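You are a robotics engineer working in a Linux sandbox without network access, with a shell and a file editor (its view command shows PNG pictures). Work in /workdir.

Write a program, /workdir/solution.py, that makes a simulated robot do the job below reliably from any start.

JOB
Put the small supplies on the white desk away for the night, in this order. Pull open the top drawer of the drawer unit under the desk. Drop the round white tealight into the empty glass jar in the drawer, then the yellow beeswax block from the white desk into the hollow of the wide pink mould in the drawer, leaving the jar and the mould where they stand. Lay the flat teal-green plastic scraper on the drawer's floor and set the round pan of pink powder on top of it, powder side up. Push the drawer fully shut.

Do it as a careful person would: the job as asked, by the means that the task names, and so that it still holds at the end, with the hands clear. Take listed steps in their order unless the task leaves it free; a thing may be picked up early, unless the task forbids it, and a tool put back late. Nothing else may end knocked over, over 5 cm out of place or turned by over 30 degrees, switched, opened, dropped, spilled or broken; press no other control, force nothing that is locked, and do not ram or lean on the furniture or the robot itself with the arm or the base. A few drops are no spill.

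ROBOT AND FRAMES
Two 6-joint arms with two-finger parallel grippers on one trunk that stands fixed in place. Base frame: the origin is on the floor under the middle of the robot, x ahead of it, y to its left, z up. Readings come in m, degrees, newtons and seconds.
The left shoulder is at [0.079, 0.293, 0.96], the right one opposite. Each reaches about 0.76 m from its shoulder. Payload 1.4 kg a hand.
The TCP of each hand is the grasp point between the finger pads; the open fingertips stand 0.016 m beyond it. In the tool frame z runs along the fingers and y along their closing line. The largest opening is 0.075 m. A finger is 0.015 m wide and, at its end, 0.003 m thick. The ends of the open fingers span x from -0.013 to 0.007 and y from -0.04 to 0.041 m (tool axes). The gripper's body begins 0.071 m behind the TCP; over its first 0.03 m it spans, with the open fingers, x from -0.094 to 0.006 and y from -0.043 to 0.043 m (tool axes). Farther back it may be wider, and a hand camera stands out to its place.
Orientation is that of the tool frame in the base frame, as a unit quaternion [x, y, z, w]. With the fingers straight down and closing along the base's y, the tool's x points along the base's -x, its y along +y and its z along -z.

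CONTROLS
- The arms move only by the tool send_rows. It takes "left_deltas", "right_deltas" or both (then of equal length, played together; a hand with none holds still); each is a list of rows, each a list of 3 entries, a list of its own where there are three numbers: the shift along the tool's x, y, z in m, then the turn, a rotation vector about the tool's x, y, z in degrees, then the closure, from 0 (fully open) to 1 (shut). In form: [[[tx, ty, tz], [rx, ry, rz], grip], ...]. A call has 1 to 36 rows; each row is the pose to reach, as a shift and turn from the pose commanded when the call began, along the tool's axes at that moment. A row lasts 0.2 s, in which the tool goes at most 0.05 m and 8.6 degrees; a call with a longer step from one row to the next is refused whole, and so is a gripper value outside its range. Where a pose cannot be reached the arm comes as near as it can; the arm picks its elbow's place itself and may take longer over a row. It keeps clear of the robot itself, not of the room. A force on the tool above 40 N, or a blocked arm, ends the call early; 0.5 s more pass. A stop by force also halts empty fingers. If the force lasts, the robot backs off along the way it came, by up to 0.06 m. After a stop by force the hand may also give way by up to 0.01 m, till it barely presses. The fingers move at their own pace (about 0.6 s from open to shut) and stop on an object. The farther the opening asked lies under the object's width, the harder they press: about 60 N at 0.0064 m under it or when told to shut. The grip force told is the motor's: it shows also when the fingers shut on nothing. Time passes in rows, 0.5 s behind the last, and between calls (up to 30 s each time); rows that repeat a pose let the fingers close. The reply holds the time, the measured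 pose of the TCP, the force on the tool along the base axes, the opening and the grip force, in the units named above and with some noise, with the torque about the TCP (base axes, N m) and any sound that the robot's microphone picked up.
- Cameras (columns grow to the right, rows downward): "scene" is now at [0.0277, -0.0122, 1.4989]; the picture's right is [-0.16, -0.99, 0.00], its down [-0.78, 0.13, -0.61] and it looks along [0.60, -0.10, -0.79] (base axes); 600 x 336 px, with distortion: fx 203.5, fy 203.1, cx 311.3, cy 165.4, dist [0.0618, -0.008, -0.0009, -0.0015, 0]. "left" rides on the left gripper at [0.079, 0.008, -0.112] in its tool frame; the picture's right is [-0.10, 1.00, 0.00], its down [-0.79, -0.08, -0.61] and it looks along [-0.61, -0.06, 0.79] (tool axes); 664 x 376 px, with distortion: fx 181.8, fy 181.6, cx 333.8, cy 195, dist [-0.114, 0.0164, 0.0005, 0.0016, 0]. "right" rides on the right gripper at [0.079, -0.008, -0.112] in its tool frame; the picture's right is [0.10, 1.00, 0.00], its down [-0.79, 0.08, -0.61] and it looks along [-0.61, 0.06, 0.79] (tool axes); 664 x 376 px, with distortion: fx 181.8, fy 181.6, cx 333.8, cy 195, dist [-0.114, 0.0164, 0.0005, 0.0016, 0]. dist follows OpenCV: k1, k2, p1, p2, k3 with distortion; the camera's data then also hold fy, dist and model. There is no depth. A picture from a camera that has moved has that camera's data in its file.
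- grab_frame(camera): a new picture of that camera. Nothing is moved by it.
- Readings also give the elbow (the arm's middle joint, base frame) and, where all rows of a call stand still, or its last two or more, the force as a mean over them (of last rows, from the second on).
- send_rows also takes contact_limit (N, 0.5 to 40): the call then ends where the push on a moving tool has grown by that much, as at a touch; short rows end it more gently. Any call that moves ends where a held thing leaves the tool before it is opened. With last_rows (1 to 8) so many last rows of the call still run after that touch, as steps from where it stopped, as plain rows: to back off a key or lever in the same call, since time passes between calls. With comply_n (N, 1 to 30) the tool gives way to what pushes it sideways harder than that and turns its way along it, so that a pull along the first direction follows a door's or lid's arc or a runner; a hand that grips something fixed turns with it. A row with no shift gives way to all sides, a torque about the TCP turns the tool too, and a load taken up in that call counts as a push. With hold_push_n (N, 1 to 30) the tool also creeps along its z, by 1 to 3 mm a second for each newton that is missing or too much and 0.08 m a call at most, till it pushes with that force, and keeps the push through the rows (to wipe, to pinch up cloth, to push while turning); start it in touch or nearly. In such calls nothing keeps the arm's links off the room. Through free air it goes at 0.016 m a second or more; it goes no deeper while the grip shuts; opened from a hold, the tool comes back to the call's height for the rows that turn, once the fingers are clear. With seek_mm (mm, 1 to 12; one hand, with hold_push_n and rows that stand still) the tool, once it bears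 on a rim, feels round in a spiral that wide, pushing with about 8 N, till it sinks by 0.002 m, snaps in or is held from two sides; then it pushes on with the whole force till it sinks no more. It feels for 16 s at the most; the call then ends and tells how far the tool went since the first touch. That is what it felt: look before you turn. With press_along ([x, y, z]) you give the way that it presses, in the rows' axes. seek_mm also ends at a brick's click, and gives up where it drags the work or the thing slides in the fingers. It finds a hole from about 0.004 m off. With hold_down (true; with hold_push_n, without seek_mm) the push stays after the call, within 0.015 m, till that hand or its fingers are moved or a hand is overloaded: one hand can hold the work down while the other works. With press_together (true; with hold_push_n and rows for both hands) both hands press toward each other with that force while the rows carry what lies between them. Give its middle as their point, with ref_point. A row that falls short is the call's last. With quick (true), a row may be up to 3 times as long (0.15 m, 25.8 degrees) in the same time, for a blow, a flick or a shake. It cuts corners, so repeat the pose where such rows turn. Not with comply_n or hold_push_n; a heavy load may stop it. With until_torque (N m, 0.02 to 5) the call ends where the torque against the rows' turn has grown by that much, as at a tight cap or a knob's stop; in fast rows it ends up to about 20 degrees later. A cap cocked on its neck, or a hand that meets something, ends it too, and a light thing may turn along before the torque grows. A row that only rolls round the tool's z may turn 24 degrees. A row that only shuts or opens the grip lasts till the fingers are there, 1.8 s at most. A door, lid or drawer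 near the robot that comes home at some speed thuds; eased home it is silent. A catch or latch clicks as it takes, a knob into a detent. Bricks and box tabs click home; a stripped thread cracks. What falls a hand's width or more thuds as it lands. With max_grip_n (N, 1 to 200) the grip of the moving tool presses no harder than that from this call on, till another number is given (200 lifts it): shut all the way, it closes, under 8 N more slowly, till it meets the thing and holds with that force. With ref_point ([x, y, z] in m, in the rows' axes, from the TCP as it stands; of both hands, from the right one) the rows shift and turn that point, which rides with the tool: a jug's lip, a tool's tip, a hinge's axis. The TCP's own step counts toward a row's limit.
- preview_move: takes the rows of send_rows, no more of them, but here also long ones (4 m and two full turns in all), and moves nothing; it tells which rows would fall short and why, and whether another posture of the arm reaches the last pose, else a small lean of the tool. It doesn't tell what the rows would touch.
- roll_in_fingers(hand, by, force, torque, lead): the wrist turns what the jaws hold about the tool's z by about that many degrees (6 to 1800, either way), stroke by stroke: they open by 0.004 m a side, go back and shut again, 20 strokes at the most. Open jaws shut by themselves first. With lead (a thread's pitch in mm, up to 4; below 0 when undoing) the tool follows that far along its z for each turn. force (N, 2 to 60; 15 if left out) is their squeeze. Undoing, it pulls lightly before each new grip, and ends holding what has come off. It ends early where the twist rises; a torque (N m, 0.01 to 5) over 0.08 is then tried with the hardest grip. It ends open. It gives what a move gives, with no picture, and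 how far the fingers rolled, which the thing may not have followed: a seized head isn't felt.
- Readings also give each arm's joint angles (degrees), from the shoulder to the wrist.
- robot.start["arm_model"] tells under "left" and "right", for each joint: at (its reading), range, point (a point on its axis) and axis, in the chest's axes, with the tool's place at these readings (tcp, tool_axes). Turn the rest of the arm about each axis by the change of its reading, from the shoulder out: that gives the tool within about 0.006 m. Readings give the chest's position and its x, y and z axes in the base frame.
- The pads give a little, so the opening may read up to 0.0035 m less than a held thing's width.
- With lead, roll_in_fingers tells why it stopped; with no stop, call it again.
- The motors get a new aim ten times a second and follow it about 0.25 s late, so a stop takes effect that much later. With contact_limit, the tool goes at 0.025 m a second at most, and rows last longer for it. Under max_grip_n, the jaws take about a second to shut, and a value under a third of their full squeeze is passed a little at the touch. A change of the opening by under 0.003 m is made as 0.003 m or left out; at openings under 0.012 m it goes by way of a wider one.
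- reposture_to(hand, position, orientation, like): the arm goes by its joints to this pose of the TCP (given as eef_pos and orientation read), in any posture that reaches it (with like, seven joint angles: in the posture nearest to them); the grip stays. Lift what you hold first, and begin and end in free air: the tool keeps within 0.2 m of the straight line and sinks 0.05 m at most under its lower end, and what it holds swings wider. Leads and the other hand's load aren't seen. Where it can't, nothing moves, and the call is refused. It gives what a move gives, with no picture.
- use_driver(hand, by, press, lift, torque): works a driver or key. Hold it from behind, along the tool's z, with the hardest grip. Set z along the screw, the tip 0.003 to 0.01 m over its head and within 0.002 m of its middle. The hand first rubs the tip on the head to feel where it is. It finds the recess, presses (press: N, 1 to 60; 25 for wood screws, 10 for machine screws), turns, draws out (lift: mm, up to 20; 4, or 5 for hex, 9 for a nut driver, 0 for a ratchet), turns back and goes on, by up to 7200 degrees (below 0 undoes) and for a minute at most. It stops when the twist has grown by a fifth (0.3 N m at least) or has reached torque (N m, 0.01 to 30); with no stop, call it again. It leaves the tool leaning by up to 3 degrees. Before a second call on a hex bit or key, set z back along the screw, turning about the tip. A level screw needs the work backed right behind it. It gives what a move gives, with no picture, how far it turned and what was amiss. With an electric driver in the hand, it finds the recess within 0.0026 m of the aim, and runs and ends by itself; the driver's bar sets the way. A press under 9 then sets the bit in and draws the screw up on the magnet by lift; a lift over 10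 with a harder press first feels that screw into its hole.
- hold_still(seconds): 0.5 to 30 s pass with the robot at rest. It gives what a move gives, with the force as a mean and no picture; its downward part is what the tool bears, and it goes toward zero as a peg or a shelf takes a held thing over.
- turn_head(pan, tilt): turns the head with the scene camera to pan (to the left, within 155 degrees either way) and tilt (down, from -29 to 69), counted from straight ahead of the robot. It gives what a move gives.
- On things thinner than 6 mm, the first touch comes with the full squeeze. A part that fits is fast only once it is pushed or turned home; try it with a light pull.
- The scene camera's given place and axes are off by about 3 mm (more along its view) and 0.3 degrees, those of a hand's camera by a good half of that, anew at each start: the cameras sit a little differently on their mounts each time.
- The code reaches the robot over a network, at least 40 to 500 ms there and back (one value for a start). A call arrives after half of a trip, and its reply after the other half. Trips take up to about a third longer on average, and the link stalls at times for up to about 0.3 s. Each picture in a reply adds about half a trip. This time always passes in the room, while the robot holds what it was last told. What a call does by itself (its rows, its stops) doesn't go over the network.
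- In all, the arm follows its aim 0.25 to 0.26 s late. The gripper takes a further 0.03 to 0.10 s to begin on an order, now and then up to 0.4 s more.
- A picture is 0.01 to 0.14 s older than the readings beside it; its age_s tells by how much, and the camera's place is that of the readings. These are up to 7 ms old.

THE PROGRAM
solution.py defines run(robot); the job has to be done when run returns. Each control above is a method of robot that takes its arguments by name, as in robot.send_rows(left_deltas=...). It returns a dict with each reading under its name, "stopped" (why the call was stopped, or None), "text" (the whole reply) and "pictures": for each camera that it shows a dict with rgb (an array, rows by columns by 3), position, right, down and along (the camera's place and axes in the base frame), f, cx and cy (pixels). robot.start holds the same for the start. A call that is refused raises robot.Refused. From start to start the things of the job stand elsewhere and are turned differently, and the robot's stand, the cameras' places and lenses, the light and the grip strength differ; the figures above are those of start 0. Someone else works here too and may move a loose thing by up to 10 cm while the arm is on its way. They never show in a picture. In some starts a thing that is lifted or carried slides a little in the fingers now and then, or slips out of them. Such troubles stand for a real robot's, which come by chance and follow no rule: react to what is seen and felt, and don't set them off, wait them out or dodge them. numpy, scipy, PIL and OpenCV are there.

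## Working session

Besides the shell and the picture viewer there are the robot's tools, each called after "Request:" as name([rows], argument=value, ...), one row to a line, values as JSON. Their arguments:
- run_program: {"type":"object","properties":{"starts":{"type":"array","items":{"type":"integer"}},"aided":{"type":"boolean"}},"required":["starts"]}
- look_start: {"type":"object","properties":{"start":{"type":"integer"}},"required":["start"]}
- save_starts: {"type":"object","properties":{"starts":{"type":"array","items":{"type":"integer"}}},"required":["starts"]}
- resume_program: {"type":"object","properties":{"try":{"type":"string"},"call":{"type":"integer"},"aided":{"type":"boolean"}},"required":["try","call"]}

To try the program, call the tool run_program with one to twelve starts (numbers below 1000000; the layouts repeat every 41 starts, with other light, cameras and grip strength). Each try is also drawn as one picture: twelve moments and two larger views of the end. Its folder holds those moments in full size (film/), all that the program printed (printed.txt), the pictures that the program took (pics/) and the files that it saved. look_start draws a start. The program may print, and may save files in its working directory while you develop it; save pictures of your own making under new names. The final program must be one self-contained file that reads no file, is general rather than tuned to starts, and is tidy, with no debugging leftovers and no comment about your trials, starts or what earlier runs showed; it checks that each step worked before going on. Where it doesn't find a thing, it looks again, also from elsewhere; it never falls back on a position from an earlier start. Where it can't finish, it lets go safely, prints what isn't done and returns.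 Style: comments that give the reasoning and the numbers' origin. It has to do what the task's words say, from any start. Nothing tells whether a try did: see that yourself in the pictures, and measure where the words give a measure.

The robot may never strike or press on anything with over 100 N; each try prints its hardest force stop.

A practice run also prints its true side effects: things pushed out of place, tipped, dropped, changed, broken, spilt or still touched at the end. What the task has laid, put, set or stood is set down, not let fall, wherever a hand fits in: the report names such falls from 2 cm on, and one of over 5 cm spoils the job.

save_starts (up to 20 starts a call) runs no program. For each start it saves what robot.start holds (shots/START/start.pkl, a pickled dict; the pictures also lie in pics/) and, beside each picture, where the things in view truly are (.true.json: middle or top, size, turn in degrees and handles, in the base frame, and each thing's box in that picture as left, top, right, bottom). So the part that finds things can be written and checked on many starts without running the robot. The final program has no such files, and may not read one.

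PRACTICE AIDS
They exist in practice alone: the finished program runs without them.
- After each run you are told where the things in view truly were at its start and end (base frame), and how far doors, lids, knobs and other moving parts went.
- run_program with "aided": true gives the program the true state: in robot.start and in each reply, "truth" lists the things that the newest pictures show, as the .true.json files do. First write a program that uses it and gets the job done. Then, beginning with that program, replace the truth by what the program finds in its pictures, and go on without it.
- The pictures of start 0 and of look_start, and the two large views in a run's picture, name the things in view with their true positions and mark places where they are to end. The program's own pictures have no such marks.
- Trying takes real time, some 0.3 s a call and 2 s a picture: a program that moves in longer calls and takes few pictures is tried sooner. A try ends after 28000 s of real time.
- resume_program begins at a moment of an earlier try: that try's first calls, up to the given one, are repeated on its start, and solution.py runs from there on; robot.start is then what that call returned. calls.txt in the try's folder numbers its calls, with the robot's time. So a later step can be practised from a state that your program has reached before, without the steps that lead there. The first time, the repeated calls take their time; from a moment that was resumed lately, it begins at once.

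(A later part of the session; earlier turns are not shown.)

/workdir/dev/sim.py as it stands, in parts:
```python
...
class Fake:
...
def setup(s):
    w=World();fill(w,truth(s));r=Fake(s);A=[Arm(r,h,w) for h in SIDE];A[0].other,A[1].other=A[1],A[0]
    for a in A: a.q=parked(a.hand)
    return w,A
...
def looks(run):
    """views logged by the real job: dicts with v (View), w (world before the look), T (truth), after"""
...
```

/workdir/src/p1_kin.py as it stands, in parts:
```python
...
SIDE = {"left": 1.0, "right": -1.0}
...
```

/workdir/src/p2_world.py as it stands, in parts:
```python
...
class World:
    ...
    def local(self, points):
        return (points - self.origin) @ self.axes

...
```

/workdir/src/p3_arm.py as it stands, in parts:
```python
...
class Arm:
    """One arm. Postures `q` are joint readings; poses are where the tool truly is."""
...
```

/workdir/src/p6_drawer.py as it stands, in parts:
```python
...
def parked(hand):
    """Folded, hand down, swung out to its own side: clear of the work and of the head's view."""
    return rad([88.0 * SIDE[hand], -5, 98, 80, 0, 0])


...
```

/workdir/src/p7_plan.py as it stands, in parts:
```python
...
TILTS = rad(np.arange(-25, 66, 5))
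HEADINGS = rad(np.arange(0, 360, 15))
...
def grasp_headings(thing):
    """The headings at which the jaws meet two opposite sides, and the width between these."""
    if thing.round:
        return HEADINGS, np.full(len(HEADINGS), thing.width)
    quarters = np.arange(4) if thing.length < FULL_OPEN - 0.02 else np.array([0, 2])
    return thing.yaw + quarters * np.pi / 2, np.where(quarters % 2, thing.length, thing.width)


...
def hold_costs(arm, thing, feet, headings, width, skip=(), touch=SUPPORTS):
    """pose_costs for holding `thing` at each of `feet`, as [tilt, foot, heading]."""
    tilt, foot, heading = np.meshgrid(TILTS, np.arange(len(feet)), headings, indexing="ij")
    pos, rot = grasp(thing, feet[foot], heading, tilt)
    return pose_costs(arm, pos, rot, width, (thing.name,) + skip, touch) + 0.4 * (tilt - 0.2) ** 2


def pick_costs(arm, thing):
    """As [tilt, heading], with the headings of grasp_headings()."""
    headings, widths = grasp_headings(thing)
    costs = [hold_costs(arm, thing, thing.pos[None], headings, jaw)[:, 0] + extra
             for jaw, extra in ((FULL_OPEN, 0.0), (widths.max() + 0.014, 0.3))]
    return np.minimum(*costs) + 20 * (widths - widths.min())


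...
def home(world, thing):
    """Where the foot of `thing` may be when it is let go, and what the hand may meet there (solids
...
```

```bash
cd /workdir && cat src/p5_find.py src/dev_log.py src/dev_a.py; ls runs
```

```text
# -------------------------------------------------------------- finding things
# The coloured part of each thing, from the middle of its foot, as measured in close pictures. Of the
# pan it is the powder. The scraper is ground to an edge at one end, and the mould tapers to its foot.
SHAPE = {"pan": circle(0.0217, 0.012),
         "block": np.vstack([rounded(0.0435, 0.0285, 0.001, 0), rounded(0.0435, 0.0285, 0.001, 0.0155)]),
         "scraper": np.vstack([rounded(0.0735, 0.0485, 0.004, 0), rounded(0.049, 0.0485, 0.003, 0.0065, -0.012)]),
         "mould": np.vstack([rounded(0.1, 0.1, 0.012, 0), rounded(0.11, 0.11, 0.012, 0.033)])}
# Colours in the plane of log(R/G) and log(B/G): the hue's range in degrees and the least saturation.
COLOUR = {"block": (-95, -52, 0.25), "scraper": (155, 215, 0.17), "pan": (11, 50, 0.22),
          "mould": (9, 45, 0.4), "roller": (-15, 10, 0.4), "pegs": (-80, -40, 0.17)}
# The colourless things are drawn, as upright cones (radius and height of both ends, in mm) painted one
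# over the other, with the log of their brightness against the surroundings as fitted to close
# pictures. The tealight: its shadow, the cup's wall, the cup's inside, the wax and the wick. The jar:
# its thick foot, its wall, the hollow, the bright rim and the mouth.
DRAWING = {name: [(np.vstack([circle(r0, z0), circle(r1, z1)]) / 1000, shade) for r0, z0, r1, z1, shade in cones]
           for name, cones in {
    "tealight": [(22.5, 0, 19, 17, -0.07), (19, 0, 19, 17, -0.12), (19, 17, 19, 17, -0.19),
                 (18, 15.5, 18, 15.5, 0.04), (0.6, 15.5, 0.6, 19.5, -0.22)],
    "jar": [(25.5, 0, 31.5, 68, -0.03), (25, 15, 33, 68, 0.13), (20, 12, 31, 68, 0.03),
            (31.5, 68, 31.5, 68, 0.2), (27.6, 68, 27.6, 68, 0.04)]}.items()}
# The least match for a thing that is expected at a place, and for one that might be anywhere. In plain
# view the tealight scores 0.6 to 0.9 and the jar 0.3 to 0.75; other things up to 0.55 and 0.4.
KNOWN_MATCH, NEW_MATCH = {"tealight": 0.45, "jar": 0.28}, {"tealight": 0.6, "jar": 0.45}
GRAIN = 0.007               # detail fainter than this (in log brightness) is the camera's own


def regions(world):
    """Where loose things can lie: the level of the desk and of the drawer's floor, each with its
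    bounds (a from, a to, u from, u to)."""
    found = {DESK_TOP: (-CLEAR_DEPTH, DESK_EDGE, -0.62, DESK_END)}
    if world.opening > 0.3:
        found[FLOOR_Z] = (PANEL_FACE, world.opening + INNER_FRONT, -INNER_HALF, INNER_HALF)
    return found


def within(world, points, bounds, margin=0.0):
    a, u, _ = np.moveaxis(world.local(points), -1, 0)
    return (a > bounds[0] + margin) & (a < bounds[1] - margin) & (u > bounds[2] + margin) & (u < bounds[3] - margin)


def cuts(eye, points, solid):
    """Whether the straight line from `eye` to each point passes through a box."""
    x, y, yaw, half_l, half_w, _, low, high = solid
    middle, half = np.array([x, y, (low + high) / 2]), np.array([half_l, half_w, (high - low) / 2])
    begin, run = (eye - middle) @ turn(2, yaw), (points - eye) @ turn(2, yaw) + 1e-9
    one, two = (-half - begin) / run, (half - begin) / run
    return np.maximum(np.minimum(one, two).max(-1), 0) < np.minimum(np.maximum(one, two).min(-1), 1)


def detail(image):
    """Fine detail alone, without the grain and without soft shadows and gleams."""
    return cv2.GaussianBlur(image, (0, 0), 0.7) - cv2.GaussianBlur(image, (0, 0), 2.5)


class Sight:
    """What one view shows of the loose things."""

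    def __init__(self, view, world):
        self.view, self.world = view, world
        # The desk and the drawer are white, so their middle colour is the camera's cast.
        white = np.vstack([world.point(*combos(np.linspace(a0, a1, 24)[1:-1], np.linspace(u0, u1, 30)[1:-1]), level + 0.001)
                           for level, (a0, a1, u0, u1) in regions(world).items()])
        white = white[self.in_sight(white)]
        tint = np.stack([view.sample(white, view.rgb[..., k]) for k in range(3)], 1)
        tint = np.median((tint + 1) / (tint + 1).mean(1, keepdims=True), axis=0) if len(white) > 10 else np.ones(3)
        self.rgb = view.rgb / np.float32(tint)
        light = np.log(self.rgb + 10)
        self.chroma = light[..., [0, 2]] - light[..., 1:2]
        smooth = cv2.GaussianBlur(self.chroma, (0, 0), 0.7)
        self.hue = np.degrees(np.arctan2(smooth[..., 1], smooth[..., 0]))
        self.saturation = np.hypot(smooth[..., 0], smooth[..., 1])
        # Hard edges and glints are held down, or they would drown the faint ones that are sought.
        # From straight above, the jar's rim is less bright than speckled, so speckle counts as brightness.
        grey = light.mean(2)
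        speckle = np.minimum(np.abs(grey - cv2.GaussianBlur(grey, (0, 0), 0.7)), 0.03)
        self.fine = {name: 0.07 * np.tanh(detail(image) / 0.07)
                     for name, image in (("tealight", grey), ("jar", grey + 8 * speckle))}

    def in_sight(self, points):
        """Which points are in the picture, with neither the robot nor the furniture before them."""
        seen = np.isfinite(self.view.sample(points, self.view.grey))
        solids = self.world.solids()
        for name in ("desk", "unit", "panel", "near_wall", "far_wall", "front_wall"):
            if name in solids:
                seen &= ~cuts(self.view.pos, points, solids[name])
        return seen

    # ---- coloured things
    def coloured(self, name):
        low, high, least = COLOUR[name]
        return ((self.hue - low) % 360 < high - low) & (self.saturation > least) & (self.view.hidden == 0)

    def cover(self, points):
        """The pixels in sight within the outline of some points."""
        mask, uv = np.zeros_like(self.view.hidden), self.view.project(points)
        uv = uv[uv[:, 0] > -999]
        if len(uv) > 2:
            cv2.fillConvexPoly(mask, cv2.convexHull(np.int32(np.round(8 * uv))), 1, shift=3)
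        return (mask > 0) & (self.view.hidden == 0)

    def fit(self, name, start, spread, reaches=(10, 7, 4, 3, 2, 2)):
        """Fit a thing's outline to the edges of its colour. `start` is x, y, z and heading, and
        `spread` how well each is known. Gives the fit and the shares of the outline that are in
        sight and that match."""
        view, hue = self.view, rad(np.mean(COLOUR[name][:2]))
        start, info = np.array(start, float), np.diag(1 / np.square(spread))
        fit, axis = start.copy(), np.float32([np.cos(hue), np.sin(hue)])
        # Ratios of colours take no notice of shading, but only differences put a blurred edge where it is.
        coarse, exact = self.chroma @ axis, (self.rgb[..., [0, 2]] - self.rgb[..., 1:2]) @ axis / 60

        def body(x):
            return SHAPE[name] @ turn(2, x[3]).T + x[:3]

        for reach in reaches:
            local = (body(fit) - view.pos) @ view.rot
            if local[:, 2].min() < 0.02:
                return fit, 0.0, 0.0
            flat = local[:, :2] / local[:, 2:]
            first = cv2.convexHull(np.float32(flat), returnPoints=False)[:, 0]
            second = np.roll(first, -1)
            along = np.r_[0, np.cumsum(np.linalg.norm(flat[second] - flat[first], axis=1) + 1e-9)]
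            marks = np.interp((np.arange(64) + 0.5) / 64 * along[-1], along, np.arange(len(along)))
            first, second, share = first[marks.astype(int)], second[marks.astype(int)], marks[:, None] % 1

            def outline(x, on=0.0):
                return body(x)[first] * (1 - share - on) + body(x)[second] * (share + on)

            uv = view.project(outline(fit))
            run = unit(view.project(outline(fit, 0.01)) - uv)
            normals = np.stack([run[:, 1], -run[:, 0]], 1)
            offset, strength = edge_offsets(view, uv, normals, coarse if reach > 3 else exact, reach)
            seen = np.isfinite(strength) & self.in_sight(outline(fit) + 0.012 * UP)
            good = seen & (strength > 0.03)
            jacobian = np.stack([((view.project(outline(fit + 1e-5 * e)) - uv) * normals).sum(1) / 1e-5
                                 for e in np.eye(4)], 1)[good]
            step = np.zeros(4)
            for scale in (2 * reach, reach, reach / 2):
                step += robust_step(jacobian @ step - offset[good], jacobian, 0.8, info, fit + step - start, scale)[0]
            fit += step
        close = np.abs(jacobian @ step - offset[good]) < 0.9
        return fit, seen.mean(), close.sum() / max(seen.sum(), 1)

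    def search_coloured(self, name, level, known):
        """Of the patches of a thing's colour, the one that its shape fits best: foot and heading, or None."""
        view, mask, middle = self.view, self.coloured(name), SHAPE[name].mean(0) * UP
        bounds = regions(self.world).get(DESK_TOP if level > PANEL_TOP else FLOOR_Z)
        count, labels, stats, centres = cv2.connectedComponentsWithStats(np.uint8(mask))
        best = (0.55, None)

        def overlap(x, patch):
            shown = self.cover(SHAPE[name] @ turn(2, x[3]).T + x[:3])
            return (shown & mask).sum() / max((shown | patch).sum(), 1)

        for k in np.argsort(-stats[1:, 4])[:12] + 1:
            patch, pos = labels == k, view.meet(centres[k], level + middle[2]) - middle
            if not (bounds and within(self.world, pos, bounds, -0.01) and self.in_sight(pos[None] + middle + 0.01 * UP)[0]):
                continue
            if not 0.25 < stats[k, 4] / max(self.cover(SHAPE[name] + pos).sum(), 1) < 2.5 or stats[k, 4] < 8:
                continue
            if name == "block" and level < PANEL_TOP and np.median(self.saturation[patch]) < 0.37:
                continue                # the wooden pegs in the drawer have nearly its hue, but are paler
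            starts = [np.r_[pos, yaw] for yaw in rad(np.arange(0, 1 if name == "pan" else 180, 15))]
            starts += [np.r_[known.pos, known.yaw]] if known else []
            start = max(starts, key=lambda x: overlap(x, patch))
            for half_turn in (0, np.pi) if name == "scraper" else (0,):
                fit, seen, match = self.fit(name, start + [0, 0, 0, half_turn], [0.03, 0.03, 0.012, 0.3])
                fit, seen, match = self.fit(name, fit, [0.05, 0.05, 0.03, 0.3], (4, 3, 2))
                quality = 0.5 * (overlap(fit, patch) + match)
                if seen > 0.55 and match > 0.4 and abs(fit[2] - level) < 0.05 and quality > best[0]:
                    best = (quality, fit)
        return best[1]

    # ---- colourless things
    def match(self, name, pos, reach):
        """Slide the drawing of a thing at `pos` over the picture, by up to `reach` px. Gives how well
        it matches at best and the place there, at the same distance. The measure is the mean of the
        correlations of its six sectors, so that no single strong edge passes for the thing."""
        view, top = self.view, pos + SIZE[name][2] * UP
        patches, middle = [view.project(pos + points) for points, _ in DRAWING[name]], view.project(top)
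        corner = np.floor(np.vstack(patches).min(0)).astype(int) - 4
        size = np.ceil(np.vstack(patches).max(0)).astype(int) + 5 - corner
        if corner.min() < -900 or size.max() > 200:
            return 0.0, pos
        canvas = np.zeros(4 * size[::-1], np.float32)
        for uv, (_, shade) in zip(patches, DRAWING[name]):
            cv2.fillConvexPoly(canvas, cv2.convexHull(np.int32(np.round(32 * (uv - corner) + 12))), shade, shift=3)
        drawing = detail(cv2.resize(canvas, tuple(size), interpolation=cv2.INTER_AREA))
        shift = np.float32([[1, 0, reach - corner[0]], [0, 1, reach - corner[1]]])
        window, hidden = (cv2.warpAffine(image, shift, tuple(size + 2 * reach)) for image in (self.fine[name], view.hidden))
        window[hidden > 0] = 0
        inked = cv2.dilate(np.abs(drawing), np.ones((3, 3))) > 0.004
        x, y = np.meshgrid(*[np.arange(n) - at for n, at in zip(size, middle - corner)])
        sector, score = np.int32(np.arctan2(y, x) % (2 * np.pi) // (np.pi / 3)), 0.0
        for k in range(6):
            weight = np.float32(inked & (sector == k))
            power = np.maximum(cv2.matchTemplate(window ** 2, weight, cv2.TM_CCORR), 0) + GRAIN ** 2 * weight.sum()
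            score = score + (cv2.matchTemplate(window, drawing * weight, cv2.TM_CCORR)
                             / np.sqrt(power * (drawing ** 2 * weight).sum() + 1e-12) / 6)
        row, col = np.add(np.unravel_index(score[1:-1, 1:-1].argmax(), (2 * reach - 1,) * 2), 1)
        across, down = score[row, col - 1:col + 2], score[row - 1:row + 2, col]
        part = np.array([summit(*across), summit(*down)])
        best = score[row, col] + 0.25 * part @ [across[2] - across[0], down[2] - down[0]]
        ray = view.ray(middle + [col, row] + part - reach)
        return best, pos + view.pos + ray * np.linalg.norm(top - view.pos) - top

    def match_freely(self, name, pos, reach=3):
        """The same, with the distance found from the thing's size."""
        def tries(scales, reach):
            sight = pos + SIZE[name][2] * UP - self.view.pos
            return [self.match(name, pos + scale * sight, reach) for scale in scales], sight

        pos = max(tries([-0.06, 0, 0.06], reach)[0], key=lambda one: one[0])[1]
        fine, sight = tries(np.arange(-0.08, 0.081, 0.02), 3)
        scores = np.array([score for score, _ in fine])
        k = scores[1:-1].argmax() + 1
        return scores[k], fine[k][1] + 0.02 * summit(*gaussian_filter1d(scores, 0.7)[k - 1:k + 2]) * sight

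    def scale(self, points):
        """Pixels to a metre at some points, the way in which the lens stretches them most."""
        return np.max([np.linalg.norm(self.view.project(points + 0.01 * axis) - self.view.project(points), axis=-1)
                       for axis in np.eye(3)], axis=0) / 0.01

    def follow_drawn(self, name, pos, reach):
        """How well a colourless thing matches within `reach` (m) of where it should be, and its foot."""
        top = pos + SIZE[name][2] * UP
        if not self.in_sight(top + circle(0.015, 0)).any() or not 170 < self.scale(top) < 3000:
            return 0.0, pos
        return self.match_freely(name, pos, int(reach * self.scale(top)) + 3)

    def search_drawn(self, name, level):
        """The same anywhere on a level. At a flat angle any straight edge looks like a rim, so such
        places are left to other views."""
        view, rise, bounds = self.view, SIZE[name][2] * UP, regions(self.world)[level]
        seeds = self.world.point(*combos(np.arange(*bounds[:2], 0.035) + 0.02, np.arange(*bounds[2:], 0.035) + 0.02), level)
        scales = self.scale(seeds + rise)
        usable = self.in_sight(seeds + rise) & (unit(view.pos - seeds - rise)[:, 2] > 0.4) & (scales > 170) & (scales < 3000)
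        tries = [self.match(name, seed, int(0.022 * scale) + 2) for seed, scale in zip(seeds[usable], scales[usable])]
        found = []
        for _, pos in sorted(tries, key=lambda one: -one[0])[:6]:
            pos = view.meet(view.project(pos + rise), level + rise[2]) - rise
            tint = self.saturation[self.cover(pos + rise + circle(0.022, 0))]
            if within(self.world, pos, bounds, 0.005) and len(tint) and np.median(tint) < 0.13:
                found.append(self.match_freely(name, pos))
        return max(found, key=lambda one: one[0], default=(0.0, None))

    def wax_in(self, jar):
        """How much it looks as if the tealight stood in the jar, whose floor is 7.5 mm high: up to 0.34
        for an empty jar. Through the glass the drawing matches poorly, but the wax is brighter than the
        ring round it, and an empty jar's middle is darker."""
        foot, light = jar.pos + 0.0075 * UP, np.log(self.view.grey + 10)
        x, y = combos(*[[0, -0.003, 0.003]] * 2)
        places = foot + np.stack([x, y, 0 * x], 1)[:, None]
        disc, ring = (self.view.sample(places + np.vstack([circle(r / 1000, 0.0165) for r in radii]), light)
                      for radii in ((6, 10, 13, 15.5), (20.5, 22, 23.5)))
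        if np.isnan(disc).mean() > 0.3 or not self.in_sight(foot[None] + 0.017 * UP)[0]:
            return 0.0
        contrast = np.nanpercentile(disc, 30, axis=1) - np.nanmedian(ring, axis=1)
        return self.follow_drawn("tealight", foot, 0.01)[0] + contrast[0] + contrast.max()

    # ---- any thing
    def find(self, name, level):
        """Foot and heading of the thing that rests on `level`, or None. How far off it is comes from its size."""
        known = self.world.things.get(name)
        known = known if known and abs(known.pos[2] - level) < 0.05 else None
        if name not in DRAWING:
            return self.search_coloured(name, level, known)
        score, pos = self.follow_drawn(name, known.pos, 0.025) if known else (0.0, None)
        if score < NEW_MATCH[name]:
            new_score, new_pos = self.search_drawn(name, level)
            score, pos = (new_score, new_pos) if new_score > NEW_MATCH[name] else (score, pos)
        return np.r_[pos, 0] if score > KNOWN_MATCH[name] else None

    def survey(self, levels, unsure):
        """Those things that are in sight, each on one of the `levels` given by its name, and how much
        higher the camera truly is than was thought, where its height is `unsure` (m)."""
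        found = {}
        for name in levels:
            for level in levels[name]:
                fit = self.find(name, level) if name not in found and level in regions(self.world) else None
                if fit is None:
                    continue
                top = fit[:3] + SIZE[name][2] * UP
                sight = top - self.view.pos
                # From afar and at a flat angle, the place is too uncertain; and a vessel's own parts can pass for a supply.
                if np.linalg.norm(sight) > 0.2 and unit(sight)[2] > -0.35 or name in SUPPLIES and self.in_vessel(top, level):
                    continue
                # Its size tells the thing's height to 1.5 % and 0.3 px, the camera's aim to 0.3 degrees and 1 mm.
                by_size = (0.015 ** 2 + (0.3 / (SIZE[name][1] * self.scale(top))) ** 2) * sight[2] ** 2
                found[name] = (fit, level, sight, by_size, 0.005 ** 2 * sight @ sight + 0.001 ** 2)
        gaps = np.array([level - fit[2] for fit, level, *_ in found.values()])
        sigma, rise = np.sqrt([by_size + by_aim for *_, by_size, by_aim in found.values()]), 0.0
        for scale in (1.0, 6 * sigma, 3 * sigma):
            rise += robust_step(rise - gaps, np.ones((len(gaps), 1)), sigma, np.eye(1) / unsure ** 2, [rise], scale)[0][0]
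        things = {}
        for name, (fit, level, sight, by_size, by_aim) in found.items():
            pos = fit[:3] + sight / sight[2] * (level - fit[2] - rise) * by_size / (by_size + by_aim)
            things[name] = Thing(name, [*pos[:2], level], fit[3])
        return things, rise

    def in_vessel(self, point, level):
        """Whether the line of sight through a point leads into the jar or the mould."""
        uv = self.view.project(point)
        return level == FLOOR_Z and any(
            distance(self.view.meet(uv, level + 0.02), self.world.things[name].solid()) < 0
            for name in VESSELS if name in self.world.things)

    def bystander(self, name, level):
        """The rectangle round a coloured thing that is only to be kept clear of. If it is partly
        hidden, what was known of it before is kept."""
        mask = self.coloured(name)
        for thing in self.world.things.values():
            if thing.name not in BYSTANDERS:
                mask &= ~self.cover(thing.outline(0.008))
        rows, cols = np.nonzero(mask)
        points = self.view.meet(np.stack([cols, rows], 1).astype(float), level + 0.008)
        steep = unit(self.view.pos - points)[:, 2] > 0.35
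        points = points[steep & within(self.world, points, regions(self.world)[level], 0.004) & self.in_sight(points)]
        if len(points) >= 12:
            points = points[np.linalg.norm(points - np.median(points, axis=0), axis=1) < 0.075]
        if len(points) < 12:
            return None
        middle, sides, angle = cv2.minAreaRect(np.float32(points[:, :2]))
        thing = Thing(name, [*middle, level], rad(angle), (*sides, 0.016, 0.002))
        whole = name not in self.world.things or self.in_sight(thing.outline(0.01) + 0.001 * UP).all()
        return thing if whole and 0.05 < max(sides) < 0.15 and min(sides) > 0.015 else None




# ---- development only
import pickle as _pk, time as _tm, traceback as _tb, copy as _cp
NAMES={'tealight':'tealight','yellow beeswax block':'block','green plastic wax scraper':'scraper','pan of pink mica':'pan','red glue tape roller':'roller','spare candle jar':'jar','flat pink lotus mould':'mould'}
class _Spy:
    def __init__(s, robot):
        s._r = robot; s.log = [("start", {}, robot.start)]; s.start = robot.start; s.Refused = robot.Refused
        s.truth = {}; s._t(robot.start); s.f = open("trace.txt", "w"); s.views = []; s.notes = []
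    def _t(s, r):
        for t in r.get("truth") or []:
            d = s.truth.get("top drawer unit drawer")
            if t["name"] == "yellow beeswax block" and d and np.cross(d["axis"], np.subtract(t["centre"], d["centre"]))[2] < -0.9: continue
            s.truth[t["name"]] = t
    def __getattr__(s, name):
        def call(**k):
            r = getattr(s._r, name)(**k); s.log.append((name, k, r)); s._t(r)
            extra = [l for l in r["text"].split("\n") if not l.startswith(("left_", "right_", "chest", "head", "time_s", "taken")) and "allow" not in l]
            h = "left" if "left_deltas" in k else "right" if "right_deltas" in k else k.get("hand")
            if h and h + "_eef_pos" in r:
                s.f.write(f"  #{len(s.log)-1} {r['time_s']} {h[0]} n={len(k.get(h+'_deltas', []))} {r[h+'_eef_pos']} F{r[h+'_force']} w={r[h+'_width']} g={r[h+'_grip_force']} {r['stopped'] or ''} {extra or ''}\n")
                if r['stopped'] or extra: s.say("!!", len(s.log)-1, r['stopped'] or '', extra or '')
            else: s.f.write(f"  #{len(s.log)-1} {name} {k} {extra or ''}\n")
            s.f.flush(); return r
        return call
    def say(s, *a):
        if a[0] == "look": return
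        s.f.write(" ".join(str(x) for x in a) + "\n"); s.f.flush()
    def dump(s):
        for n, k, r in s.log:
            for p in r.get("pictures", {}).values():
                if "rgb" in p and not isinstance(p["rgb"], bytes): p["rgb"] = cv2.imencode(".png", p["rgb"])[1].tobytes()
        _pk.dump(s.log, open("log.pkl", "wb")); _pk.dump(s.views, open("views.pkl", "wb"))
_look = Job.look
def _l(self, arm=None, target=None, ignore=()):
    w, R = self.world, self.robot
    before = {n: dict(t.__dict__) for n, t in _cp.deepcopy(w.things).items()}; t0 = _tm.process_time()
    sight = _look(self, arm, target, ignore); v = sight.view
    T = {NAMES[k]: dict(t) for k, t in R.truth.items() if k in NAMES}
    d = {k: x for k, x in v.__dict__.items() if k not in ("rgb", "grey", "hidden")}; d["hidden"] = cv2.imencode(".png", v.hidden)[1].tobytes()
    R.views.append(dict(i=len(R.log) - 1, cam=arm.hand if arm else "scene", v=d, origin=w.origin, heading=w.heading, opening=w.opening, T=T, before=before,
        after={n: dict(t.__dict__) for n, t in _cp.deepcopy(w.things).items()}, seen=sight.seen, sought=list(self.sought), missing=list(self.missing), ignore=ignore,
        pose=arm and arm.pose(), shift=arm and arm.shift.copy(), width=arm and arm.width, load=arm and arm.load and dict(name=arm.load.thing.name, middle=arm.load.middle.copy(), shape=arm.load.shape)))
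    def err(n):
        if n not in T or n not in w.things: return ""
        return str(np.round(1000 * (w.things[n].pos[:2] - T[n]["centre"][:2])).astype(int)).replace(" ", ",").replace(",,", ",").replace("[,", "[")
    R.say("L%d" % (len(R.log) - 1), arm.hand[0] if arm else "head", *[n[:3] + err(n) for n in self.sought if n in sight.seen], *[n[:3] for n in BYSTANDERS if n in w.things],
          "sh" + str(np.round(1000 * arm.shift).astype(int)) if arm else "", "%.1fs" % (_tm.process_time() - t0))
    return sight
Job.look = _l
np.set_printoptions(precision=4, suppress=True, linewidth=200)
_run = run
def run(robot):
    robot = _Spy(robot)
    try: _run(robot)
    except Exception: print(_tb.format_exc()[-600:]); robot.say(_tb.format_exc())
    robot.dump()
002_start1
004_start0
005_start0
006_start27
007_start36
007_start8
008_start0
008_start5
009_start0
009_start8
010_start0
010_start22
010_start7
010_start8
011_start8
012_start7
012_start8
013_start0
013_start11
013_start22
013_start3
```

```bash
cd /workdir && cat dev/sim.py dev/cam.py dev/judge.py dev/tr.py; cat /tmp/t4.py; ls shots | head -50 | tr '\n' ' '
```

```text
import sys,pickle,json,glob,time
exec(''.join(open(f).read() for f in sorted(glob.glob('/workdir/src/p*.py'))))
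np.set_printoptions(precision=3,suppress=True,linewidth=200)
NAMES={'tealight':'tealight','yellow beeswax block':'block','green plastic wax scraper':'scraper','pan of pink mica':'pan','red glue tape roller':'roller','spare candle jar':'jar','flat pink lotus mould':'mould'}
SZ={'roller':(.08,.038,.016,.012),'pegs':(.09,.09,.015,.002)}
class Fake:
    def __init__(s,n): s.start=pickle.load(open(f'/workdir/shots/{n}/start.pkl','rb'))
def truth(s):
    th={}
    for c in ['scene','left','right']:
        for t in json.load(open(f'/workdir/shots/{s}/pics/000_{c}.true.json'))['things']: th[t['name']]=t
    return th
def fill(w,T):
    dr=T['top drawer unit drawer'];w.heading=np.arctan2(dr['axis'][1],dr['axis'][0]);w.opening=dr['now']
    w.origin=np.array(dr['handles'][0])-w.axes[:,0]*dr['now'];w.origin[2]=0
    for k,n in NAMES.items():
        if k in T: w.things[n]=Thing(n,[*T[k]['centre'][:2],T[k]['foot_top_z'][0]],rad(T[k]['yaw']),SZ.get(n))
def setup(s):
    w=World();fill(w,truth(s));r=Fake(s);A=[Arm(r,h,w) for h in SIDE];A[0].other,A[1].other=A[1],A[0]
    for a in A: a.q=parked(a.hand)
    return w,A
def load(run):
    L=pickle.load(open(run+'/log.pkl','rb'))
    for n,k,r in L:
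        for p in r.get('pictures',{}).values():
            if isinstance(p['rgb'],bytes): p['rgb']=cv2.imdecode(np.frombuffer(p['rgb'],np.uint8),1)
    return L
def replay(run):
    """yield (index, camera, view, world(truth), arms, truthdict) for each picture of a run"""
    L=load(run);class_=type('R',(),{'start':L[0][2]});w=World();A=[Arm(class_,h,w) for h in SIDE];A[0].other,A[1].other=A[1],A[0];T={}
    for i,(n,k,r) in enumerate(L):
        for t in r.get('truth') or []:
            d=T.get('top drawer unit drawer')
            if t['name']=='yellow beeswax block' and d and np.cross(d['axis'],np.subtract(t['centre'],d['centre']))[2]<-0.9: continue
            T[t['name']]=t
        if 'top drawer unit drawer' in T: fill(w,T)
        if 'left_eef_pos' in r:
            for a in A: a.note(r)
        if n=='grab_frame':
            c=k['camera'];p=r['pictures'][c]
            if c=='scene': v=View(p);v.hide_robot(A)
            else: v=hand_view(A[c=='right'],p)
            yield i,c,v,w,A,T
def plan_img(v,centre,half,res,yaw=0):
    g=np.arange(-half,half,res);y,x=np.meshgrid(-g,-g);P=np.array(centre)+np.stack([x,y,0*x],-1)@turn(2,yaw).T
    uv=v.project(P).astype(np.float32);return cv2.remap(v.rgb,uv[...,0],uv[...,1],cv2.INTER_CUBIC).clip(0,255).astype(np.uint8)
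def save(name,ims,cols):
    ims=list(ims)
    while len(ims)%cols: ims.append(ims[0]*0)
    cv2.imwrite(name,np.vstack([np.hstack(ims[i:i+cols]) for i in range(0,len(ims),cols)])[...,::-1])
def views(pattern='*'):
    for f in sorted(glob.glob(f'/tmp/views/{pattern}.pkl')):
        for d in pickle.load(open(f,'rb')):
            v=View.__new__(View);v.__dict__.update(d['v']);v.rgb=v.rgb.astype(np.float32);v.grey=v.rgb.mean(2);d['v']=v
            w=World();w.origin,w.heading,w.opening=d['origin'],d['heading'],d['opening']
            for n,t in d['T'].items(): w.things[n]=Thing(n,[*t['centre'][:2],t['foot_top_z'][0]],rad(t['yaw']),SZ.get(n))
            d['w']=w;yield d
def crop(v,P,half,size=220,marks=()):
    uv=v.project(np.array(P));k=size/(2*half)
    M=np.array([[k,0,size/2-k*uv[0]],[0,k,size/2-k*uv[1]]]);im=cv2.warpAffine(v.rgb,M,(size,size),flags=cv2.INTER_CUBIC).clip(0,255).astype(np.uint8)
    for pts,col in marks:
        for p in np.reshape(pts,(-1,2)): cv2.circle(im,tuple(np.round(M@np.r_[p,1]).astype(int).tolist()),1,col,-1)
    return im
def looks(run):
    """views logged by the real job: dicts with v (View), w (world before the look), T (truth), after"""
    L=pickle.load(open(f'/workdir/runs/{run}/log.pkl','rb'))
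    for d in pickle.load(open(f'/workdir/runs/{run}/views.pkl','rb')):
        v=View.__new__(View);v.__dict__.update(d['v']);v.hidden=cv2.imdecode(np.frombuffer(v.hidden,np.uint8),0)
        v.rgb=cv2.imdecode(np.frombuffer(L[d['i']][2]['pictures'][d['cam']]['rgb'],np.uint8),1).astype(np.float32);v.grey=v.rgb.mean(2);d['v']=v
        for key,src in(('w','before'),('w2','after')):
            w=World();w.origin,w.heading,w.opening=d['origin'],d['heading'],d['opening']
            for n,t in d[src].items(): w.things[n]=Thing.__new__(Thing);w.things[n].__dict__.update(t)
            d[key]=w
        d['run']=run;yield d
import numpy as np,cv2,json,pickle
def camR(p):
    M=np.stack([p['right'],p['down'],p['along']],1).astype(float);U,_,V=np.linalg.svd(M);return U@V
def proj(p,X,R=None,c=None):
    R=camR(p) if R is None else R;c=np.array(p['position']) if c is None else c
    Y=(np.asarray(X,float)-c)@R;z=np.maximum(Y[...,2],1e-3);x=Y[...,0]/z;y=Y[...,1]/z
    k1,k2,p1,p2,_=p['dist'];r2=x*x+y*y;f=1+k1*r2+k2*r2*r2
    uv=np.stack([p['f']*(x*f+2*p1*x*y+p2*(r2+2*x*x))+p['cx'],p['fy']*(y*f+p1*(r2+2*y*y)+2*p2*x*y)+p['cy']],-1)
    uv[(Y[...,2]<1e-2)|(r2>6)]=-1e3
    return uv
def rays(p,uv):
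    uv=np.asarray(uv,float);K=np.array([[p['f'],0,p['cx']],[0,p['fy'],p['cy']],[0,0,1]])
    n=cv2.undistortPointsIter(uv.reshape(-1,1,2),K,np.array(p['dist'],float),None,None,(3,60,1e-9)).reshape(uv.shape)
    d=np.concatenate([n,np.ones(uv.shape[:-1]+(1,))],-1);return d/np.linalg.norm(d,axis=-1,keepdims=True)
def truth(s):
    th={}
    for c in ['scene','left','right']:
        for t in json.load(open(f'/workdir/shots/{s}/pics/000_{c}.true.json'))['things']: th[t['name']]=t
    return th
def deskframe(dr):
    a=np.array(dr['axis'],float);a/=np.linalg.norm(a);O=np.array(dr['handles'][0])-a*dr['now'];O[2]=0
    return O,np.stack([a,[-a[1],a[0],0],[0,0,1]],1)
def start(s): return pickle.load(open(f'/workdir/shots/{s}/start.pkl','rb'))
def sample(p,X,**k):
    uv=proj(p,X,**k).astype(np.float32)
    im=cv2.remap(p['rgb'],uv[...,0],uv[...,1],cv2.INTER_CUBIC).astype(np.float32)
    H,W=p['rgb'].shape[:2];im[(uv[...,0]<1)|(uv[...,0]>W-2)|(uv[...,1]<1)|(uv[...,1]>H-2)]=np.nan
    return im
def grid(im,x0,y0,res,step=.1,sx=1,sy=1):
    im=np.ascontiguousarray(np.nan_to_num(im).clip(0,255).astype(np.uint8));H,W=im.shape[:2]
    for v in np.arange(-2,2,step):
        c=int(round((v-x0)/res*sx));r=int(round((v-y0)/res*sy))
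        if 0<=c<W: im[::6,c]=(255,0,0);cv2.putText(im,f'{v:.2f}',(c+2,12),0,.4,(255,0,0),1)
        if 0<=r<H: im[r,::6]=(255,0,0);cv2.putText(im,f'{v:.2f}',(2,r-2),0,.4,(255,0,0),1)
    return im
# python3 dev/judge.py 012 [-v]: outcome of aided runs from the logged truth
exec(open('/workdir/dev/sim.py').read())
import os,re
for f in sorted(glob.glob(f'/workdir/runs/{sys.argv[1]}*/log.pkl'),key=lambda f:int(f.split('start')[1].split('/')[0])):
    run=os.path.dirname(f);L=pickle.load(open(f,'rb'));T={};first={};last={};jumps=[];prev={}
    for i,(n,k,r) in enumerate(L):
        tr={t['name']:t for t in r.get('truth') or []}
        if 'top drawer unit drawer' in tr: D=tr['top drawer unit drawer']
        if not tr: continue
        try: D
        except NameError: continue
        w=World();fill(w,{'top drawer unit drawer':D})
        for t in r.get('truth') or []:
            if t['name'] not in NAMES: continue
            p=w.local(np.array(t['centre']))
            if p[1]<-.9: continue
            if p[2]<.64:
                if 'top drawer unit drawer' not in tr: continue
                p=p-[D['now'],0,0]
            nm=NAMES[t['name']];last[nm]=(p,t['tilt'],t['foot_top_z'][0],t['yaw']);first.setdefault(nm,last[nm])
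    tr=open(run+'/trace.txt').read();g=lambda n:last.get(n,(np.full(3,9.),0,0,0))
    d=lambda a,b:1000*np.linalg.norm((g(a)[0]-g(b)[0])[:2])
    F=max([np.linalg.norm(r[h+'_force']) for n,k,r in L for h in SIDE if h+'_force' in r])
    print(os.path.basename(run),'hd%d'%round(np.degrees(w.heading)),'t%d'%L[-2][2].get('time_s',0),
      'tea %.0f z%.3f t%.0f|blk %.0f z%.3f t%.0f|scr z%.3f|pan %.0f z%.3f t%.0f'%(d('tealight','jar'),g('tealight')[2],g('tealight')[1],d('block','mould'),g('block')[2],g('block')[1],g('scraper')[2],d('pan','scraper'),g('pan')[2],g('pan')[1]),
      '|mv',*['%s%.0f'%(n[0],1000*np.linalg.norm((first[n][0]-last[n][0])[:2])) for n in('jar','mould','roller') if n in first],'|dr %.4f F%.0f'%(D['now'],F),
      'moves',len(re.findall('^move',tr,re.M)),'drags',len(re.findall('^drag',tr,re.M)),'slips',tr.count('SLIPPED'),
      'J',np.round(first['jar'][0][:2],2) if 'jar' in first else '','M',np.round(first['mould'][0][:2],2) if 'mould' in first else '',open(run+'/printed.txt').read()[:70].strip())
    del D
# python3 dev/tr.py run name first last : trace lines with the true place of a thing
exec(open('/workdir/dev/sim.py').read())
run,name,a,b=sys.argv[1],sys.argv[2],int(sys.argv[3]),int(sys.argv[4])
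L=pickle.load(open(f'runs/{run}/log.pkl','rb'));full={v:k for k,v in NAMES.items()}[name];on=False
for l in open(f'runs/{run}/trace.txt'):
    if l.startswith('  #'):
        i=int(l.split()[0][1:]);on=a<=i<=b
        t=[t for t in L[i][2].get('truth') or [] if t['name']==full]
        if on: print(l.rstrip()[:100].replace(', ',','),'|',(t[0]['centre'],t[0]['yaw'],t[0]['tilt']) if t else '')
    elif on: print(l.rstrip()[:120])
exec(open('/workdir/dev/sim.py').read())
def job(s):
    w,A=setup(s)
    w.things['jar']=Thing('jar',w.point(-.38,.095,FLOOR_Z));w.things['mould']=Thing('mould',w.point(-.504,-.05,FLOOR_Z));w.things['pegs']=Thing('pegs',w.point(-.155,-.108,FLOOR_Z),w.heading,SZ['pegs'])
    w.slide_to(.535);out=[];t0=time.time()
    for n in ('tealight','block','scraper','pan'):
        if n not in w.things: out.append(n+' unseen');continue
        t=w.things[n];staged=False;t.pos[2]=DESK_TOP
        for _ in range(4):
          try:
            m=plan_move(A,w,t,staged)
            if m is None:
                d=plan_drag(A,w,t)
                out.append(f"drag{n[0]} {d[0].hand[0]} {np.linalg.norm(d[3]):.2f} t{np.degrees(np.arccos(-d[2][2,2])):.0f}");t.pos=t.pos+d[3];continue
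            out.append(f"{n[0]}{'' if m.final else '-stage'} {m.arm.hand[0]}{np.degrees(m.tilt):.0f}/{np.degrees(m.end_tilt):.0f}")
            t.pos=m.foot.copy();t.yaw+=m.end_heading-m.heading;staged=True
            if m.final: break
          except Trouble as e: out.append(str(e).upper());break
        if n in('tealight','block'): del w.things[n]
    return f"{s} {round(np.degrees(w.heading))} "+' | '.join(out)+' %.0fs'%(time.time()-t0)
import multiprocessing as mp
with mp.Pool(2) as p:
    for r in p.imap(job,[int(x) for x in sys.argv[1:]] or range(40)): print(r)
0 1 10 11 12 13 14 15 16 17 18 19 2 20 21 22 23 24 25 26 27 28 29 3 30 31 32 33 34 35 36 37 38 39 4 5 6 7 8 9 
```

```bash
cd /workdir && cat > /tmp/u1.py <<'E'
exec(open('/workdir/dev/sim.py').read())
R=[]
for s in range(40):
    w,A=setup(s);R.append([*w.origin[:2],*w.local(np.zeros(3))[:2],np.degrees(w.heading)])
R=np.array(R);print(R.min(0),R.max(0))
for h in (-135,-90,90,135):
    k=np.abs(R[:,4]-h)<22;print(h,k.sum(),R[k].min(0),R[k].max(0))
E
python3 /tmp/u1.py; grep -v '^  #' runs/013_start22/trace.txt | cut -c1-170 | head -90
```

```text
[   0.38    -0.382    0.132   -0.53  -135.   ] [  0.645   0.382   0.532   0.52  135.   ]
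-135 16 [   0.574   -0.034    0.382   -0.48  -135.   ] [   0.645    0.108    0.532   -0.33  -135.   ]
-90 17 [  0.38    0.132   0.132  -0.53  -90.   ] [  0.53    0.382   0.382  -0.38  -90.   ]
90 6 [ 0.42  -0.382  0.232  0.42  90.   ] [ 0.52  -0.232  0.382  0.52  90.   ]
135 1 [  0.602  -0.008   0.431   0.42  135.   ] [  0.602  -0.008   0.431   0.42  135.   ]
desk (array([0.5956, 0.0003, 0.    ]), np.float64(2.357379047821415))
L10 head tea[-5,7] blo[-1,6] scr[-2,8] pan[-3,7] rol  0.8s
slide left [ 0.5968 -0.0009  0.569 ] [ 0.6131 -0.6116 -0.5   ] 0.535
held 0.0118 [ 0.0106 -0.0106 -0.0045] [ 0.0001  0.0003 -0.0015]
opening 0.535 0.5354105937646894 2 0.0118
drift -0.0002123750252627515
L29 head jar[0,7] mou[-2,7] tea[-4,5] blo[-1,3] scr[-2,5] pan[-3,5] rol peg  0.9s
L32 l mou[-2,7] rol peg sh[-1  6 -2] 1.4s
L35 l jar[0,7] rol peg sh[ 0  7 -6] 0.3s
move tealight left [ 60.  60. 345. 255.] [ 0.4642 -0.0396  0.603 ] True
L38 l tea[-1,4] pan[-4,5] rol peg sh[-5  7  5] 0.4s
move tealight left [ 65.  65. 345. 255.] [ 0.4642 -0.0396  0.603 ] True
L41 l tea[0,4] pan[-5,6] rol peg sh[-7  5  5] 0.4s
L43 l rol peg sh[-7  5  5] 0.3s
L45 l rol peg sh[-7  5  5] 0.3s
L47 l tea[1,3] pan[-6,7] rol peg sh[-8  4  5] 0.4s
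grip 0.0369 0.038 [-0.0012  0.0003 -0.003 ]
L59 l jar[-1,6] rol peg sh[-2  8  4] 0.7s
L61 l jar[-1,8] rol peg sh[-4  0  0] 0.3s
L63 l jar[-1,8] rol peg sh[-5 -2  0] 0.3s
release 0.0369 [ 0.0008 -0.0008  0.0002]
L71 l jar[-1,8] rol peg sh[-5 -1  0] 0.8s
in jar 0.7266311
move block right [ 15.     15.    343.483 315.   ] [ 0.5392 -0.1553  0.75  ] False
L75 r blo[-1,4] pan[-6,7] rol peg sh[-4  3 -2] 0.9s
L77 r blo[-2,5] pan[-6,7] rol peg sh[-5  4 -3] 0.6s
grip 0.0296 0.03 [-0.0018  0.0001 -0.0044]
L83 r scr[-2,5] pan[-4,6] rol peg sh[-5  4 -5] 0.8s
borne True [-0.0032 -0.0001  0.0014]
release 0.0293 [-0.0032 -0.0001  0.0014]
L97 r blo[0,7] scr[-2,5] pan[-1,6] rol peg sh[-2  4 -6] 0.8s
drag block right [ 0.5376 -0.1548  0.782 ] [ 0.  0. -1.] [-0.0087 -0.0492  0.    ]
L100 r jar[-1,8] blo[-1,5] scr[-2,5] pan[-1,6] rol peg sh[-1  8  0] 0.3s
L102 r jar[-1,8] blo[-1,6] scr[-1,6] pan[-1,6] rol peg sh[-1  7  0] 0.3s
borne True [-0.002  -0.0024 -0.0006]
L110 r jar[-1,8] blo[0,6] scr[-1,6] rol peg sh[-2  8  1] 0.4s
drag block right [ 0.5306 -0.1931  0.782 ] [ 0.  0. -1.] [-0.025   0.0433  0.    ]
L113 r jar[-1,8] blo[0,6] scr[-1,6] pan[-2,6] rol peg sh[-1  7  0] 0.8s
L115 r jar[-1,8] blo[0,7] scr[-1,6] rol peg sh[-1  7  0] 0.6s
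borne True [-0.0028 -0.0005 -0.0017]
L122 r jar[-1,8] blo[-1,6] scr[-1,6] pan[-1,6] rol peg sh[-2  7  0] 0.3s
drag block right [ 0.5132 -0.1558  0.782 ] [ 0.  0. -1.] [ 0.025  -0.0433  0.    ]
L125 r jar[-1,8] blo[-1,6] scr[-1,6] pan[-2,6] rol peg sh[-2  8  0] 0.3s
L127 r jar[-1,8] blo[0,7] scr[-1,6] pan[-2,6] rol peg sh[-2  8  0] 0.3s
borne True [-0.0023 -0.002  -0.0017]
L134 r jar[-1,8] blo[-1,7] scr[-1,6] pan[-2,7] rol peg sh[-1  7 -2] 0.7s
drag block right [ 0.5341 -0.1878  0.782 ] [ 0.  0. -1.] [-0.0087  0.0492  0.    ]
L137 r jar[-1,8] blo[-1,6] scr[-1,6] pan[-2,8] rol peg sh[-2  8  0] 0.8s
L139 r jar[-1,8] blo[-1,7] scr[-1,8] pan[-2,7] rol peg sh[-1  9  0] 0.6s
borne True [-0.004  -0.0025 -0.0022]
L152 r jar[-1,8] blo[-1,7] scr[-1,8] pan[-2,7] rol peg sh[-2  8 -2] 0.3s
drag block right [ 0.5311 -0.1463  0.782 ] [ 0.  0. -1.] [-0.0087 -0.0492  0.    ]
L155 r jar[-1,8] blo[-1,6] scr[-1,8] pan[-2,8] rol peg sh[-2  8  1] 0.3s
L157 r jar[-1,8] blo[-1,7] scr[-1,8] pan[-2,7] rol peg sh[-2  9 -1] 0.3s
borne True [-0.0031 -0.0019 -0.0023]
L167 r jar[-1,8] blo[0,8] scr[-1,8] pan[-2,8] rol peg sh[-2  8 -1] 0.8s
drag block right [ 0.5238 -0.1844  0.782 ] [ 0.  0. -1.] [ 0.025  -0.0433  0.    ]
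L170 r jar[-1,8] blo[-1,7] scr[-1,8] rol peg sh[-1  8  1] 0.7s
L172 r jar[-1,8] blo[-1,7] scr[-1,8] rol peg sh[-2  9  1] 0.6s
borne True [-0.0036 -0.0028 -0.0008]
L181 r blo[-1,6] scr[-1,8] rol peg sh[-1  9  0] 0.2s
move block right [ 35.      35.     316.8115 300.    ] [ 0.5745 -0.1199  0.75  ] False
L184 r blo[0,8] pan[-4,6] rol peg sh[-1  5 -9] 0.3s
L186 r blo[0,8] rol peg sh[-2  5 -6] 0.3s
grip 0.0293 0.03 [-0.0001 -0.0005 -0.0013]
L197 r pan[-3,7] rol peg sh[-5  1 -7] 0.4s
borne True [-0.0017  0.0017  0.0003]
release 0.0293 [-0.0017  0.0017  0.0003]
L213 r blo[-3,6] pan[-3,7] rol peg sh[-6  2 -7] 0.2s
drag block right [ 0.5685 -0.1231  0.7823] [ 0.0823  0.0286 -0.9962] [-0.0689 -0.0579  0.    ]
L216 r jar[-1,8] blo[-2,7] scr[-1,8] pan[-3,6] rol peg sh[-3  7 -3] 0.4s
L218 r jar[-1,8] blo[-2,7] scr[-3,7] pan[-3,6] rol peg sh[-3  7 -2] 0.4s
borne True [-0.0009 -0.0015 -0.0029]
L231 r jar[-1,8] blo[-1,7] scr[-3,7] pan[-3,7] rol peg sh[-1  7 -2] 0.3s
drag block right [ 0.5122 -0.1708  0.782 ] [ 0.  0. -1.] [ 0.025  -0.0433  0.    ]
L234 r blo[-2,8] scr[-3,7] rol peg sh[-2  0  0] 0.5s
L236 r blo[-2,7] scr[-3,7] rol peg sh[-3 -1 -1] 0.6s
borne True [-0.0016  0.0001  0.0002]
L249 r blo[-4,5] scr[-3,7] rol peg sh[-4 -2 -1] 0.7s
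drag block right [ 0.5324 -0.208   0.782 ] [ 0.  0. -1.] [-0.025   0.0433  0.    ]
L252 r blo[-3,5] scr[-3,7] rol peg sh[-3  6 -4] 0.3s
L254 r blo[-2,6] scr[-5,5] rol peg sh[-2  7 -3] 0.2s
borne True [-0.004  -0.0025 -0.0047]
L268 r jar[-1,8] blo[-1,6] scr[-5,5] pan[-4,6] rol peg sh[-2  7 -3] 0.4s
drag block right [ 0.5205 -0.1677  0.782 ] [ 0.  0. -1.] [ 0.025  -0.0433  0.    ]
L271 r jar[-1,8] blo[-2,6] scr[-5,5] pan[-3,6] rol peg sh[-3  9 -1] 0.4s
L273 r jar[-1,8] blo[-2,6] scr[-5,5] pan[-4,6] rol peg sh[-3  8  0] 0.3s
borne True [-0.0035 -0.0015 -0.0016]
L284 r blo[-2,5] scr[-5,6] rol peg sh[-2  6 -3] 0.5s
drag block right [ 0.5429 -0.1998  0.782 ] [ 0.  0. -1.] [-0.0383  0.0321  0.    ]
```

```bash
cd /workdir && cat > /tmp/u2.py <<'E'
exec(open('/workdir/dev/sim.py').read())
D={d['i']:d for d in looks('013_start22')}
d=D[97];w=d['w2']
r=Fake(22);A=[Arm(r,h,w) for h in SIDE];A[0].other,A[1].other=A[1],A[0]
for a in A:a.q=parked(a.hand)
for n,t in w.things.items(): print(n,w.local(t.pos),np.degrees(t.yaw))
t=w.things['block']
feet,skip,touch=home(w,t)
for a in A:
    e=hold_costs(a,t,feet,HEADINGS,t.width+.014,skip,touch)[:,0]
    print(a.hand,'end',[(int(round(np.degrees(TILTS[i]))),int(np.isfinite(e[i]).sum()),round(float(e[i].min()),1),int(np.degrees(HEADINGS[e[i].argmin()]))) for i in range(len(TILTS)) if np.isfinite(e[i]).any()])
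    e=pick_costs(a,t)
    print(a.hand,'pick',[(int(round(np.degrees(TILTS[i]))),np.round(e[i],1).tolist()) for i in range(len(TILTS)) if np.isfinite(e[i]).any()])
print(np.degrees(grasp_headings(t)[0]))
E
python3 /tmp/u2.py
```

```text
scraper [-0.173 -0.017  0.75 ] 176.6700171876652
pan [-0.063 -0.013  0.75 ] 2.03266426456044
roller [-0.258  0.115  0.75 ] 57.78172302246094
jar [0.066 0.121 0.537] 0.0
mould [ 0.061 -0.066  0.537] 56.668933047293656
pegs [ 0.358 -0.107  0.537] 44.33722686767578
block [-0.068  0.151  0.75 ] 134.88474969232402
left end [(30, 4, 0.4, 330), (35, 6, 0.4, 315), (40, 6, 0.4, 0), (45, 6, 0.4, 0), (50, 7, 0.5, 0), (55, 7, 0.6, 0), (60, 7, 1.4, 0)]
left pick [(45, [inf, inf, 0.4, inf]), (50, [inf, inf, 0.5, inf]), (55, [inf, inf, 0.5, inf]), (60, [inf, inf, 0.6, inf]), (65, [inf, inf, 0.7, inf])]
right end []
right pick [(-25, [0.6, inf, inf, inf]), (-20, [0.5, inf, inf, inf]), (-15, [0.5, inf, inf, inf]), (-10, [0.5, inf, inf, inf]), (-5, [0.5, inf, inf, inf]), (0, [0.6, inf, 0.4, inf]), (5, [inf, inf, 0.3, 0.6]), (10, [inf, inf, 0.3, 0.6]), (15, [inf, inf, 0.3, 0.6]), (20, [inf, inf, 0.3, 0.6]), (25, [inf, inf, 0.3, 0.6]), (30, [inf, inf, 0.3, 0.6]), (35, [inf, inf, 0.4, 0.7]), (40, [inf, inf, 0.4, 0.7]), (45, [inf, inf, 0.4, 0.7]), (50, [inf, inf, 0.5, 0.8]), (55, [inf, inf, 0.5, 0.8]), (60, [inf, inf, 0.6, 0.9]), (65, [inf, inf, 0.7, 1.0])]
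[134.885 224.885 314.885 404.885]
```

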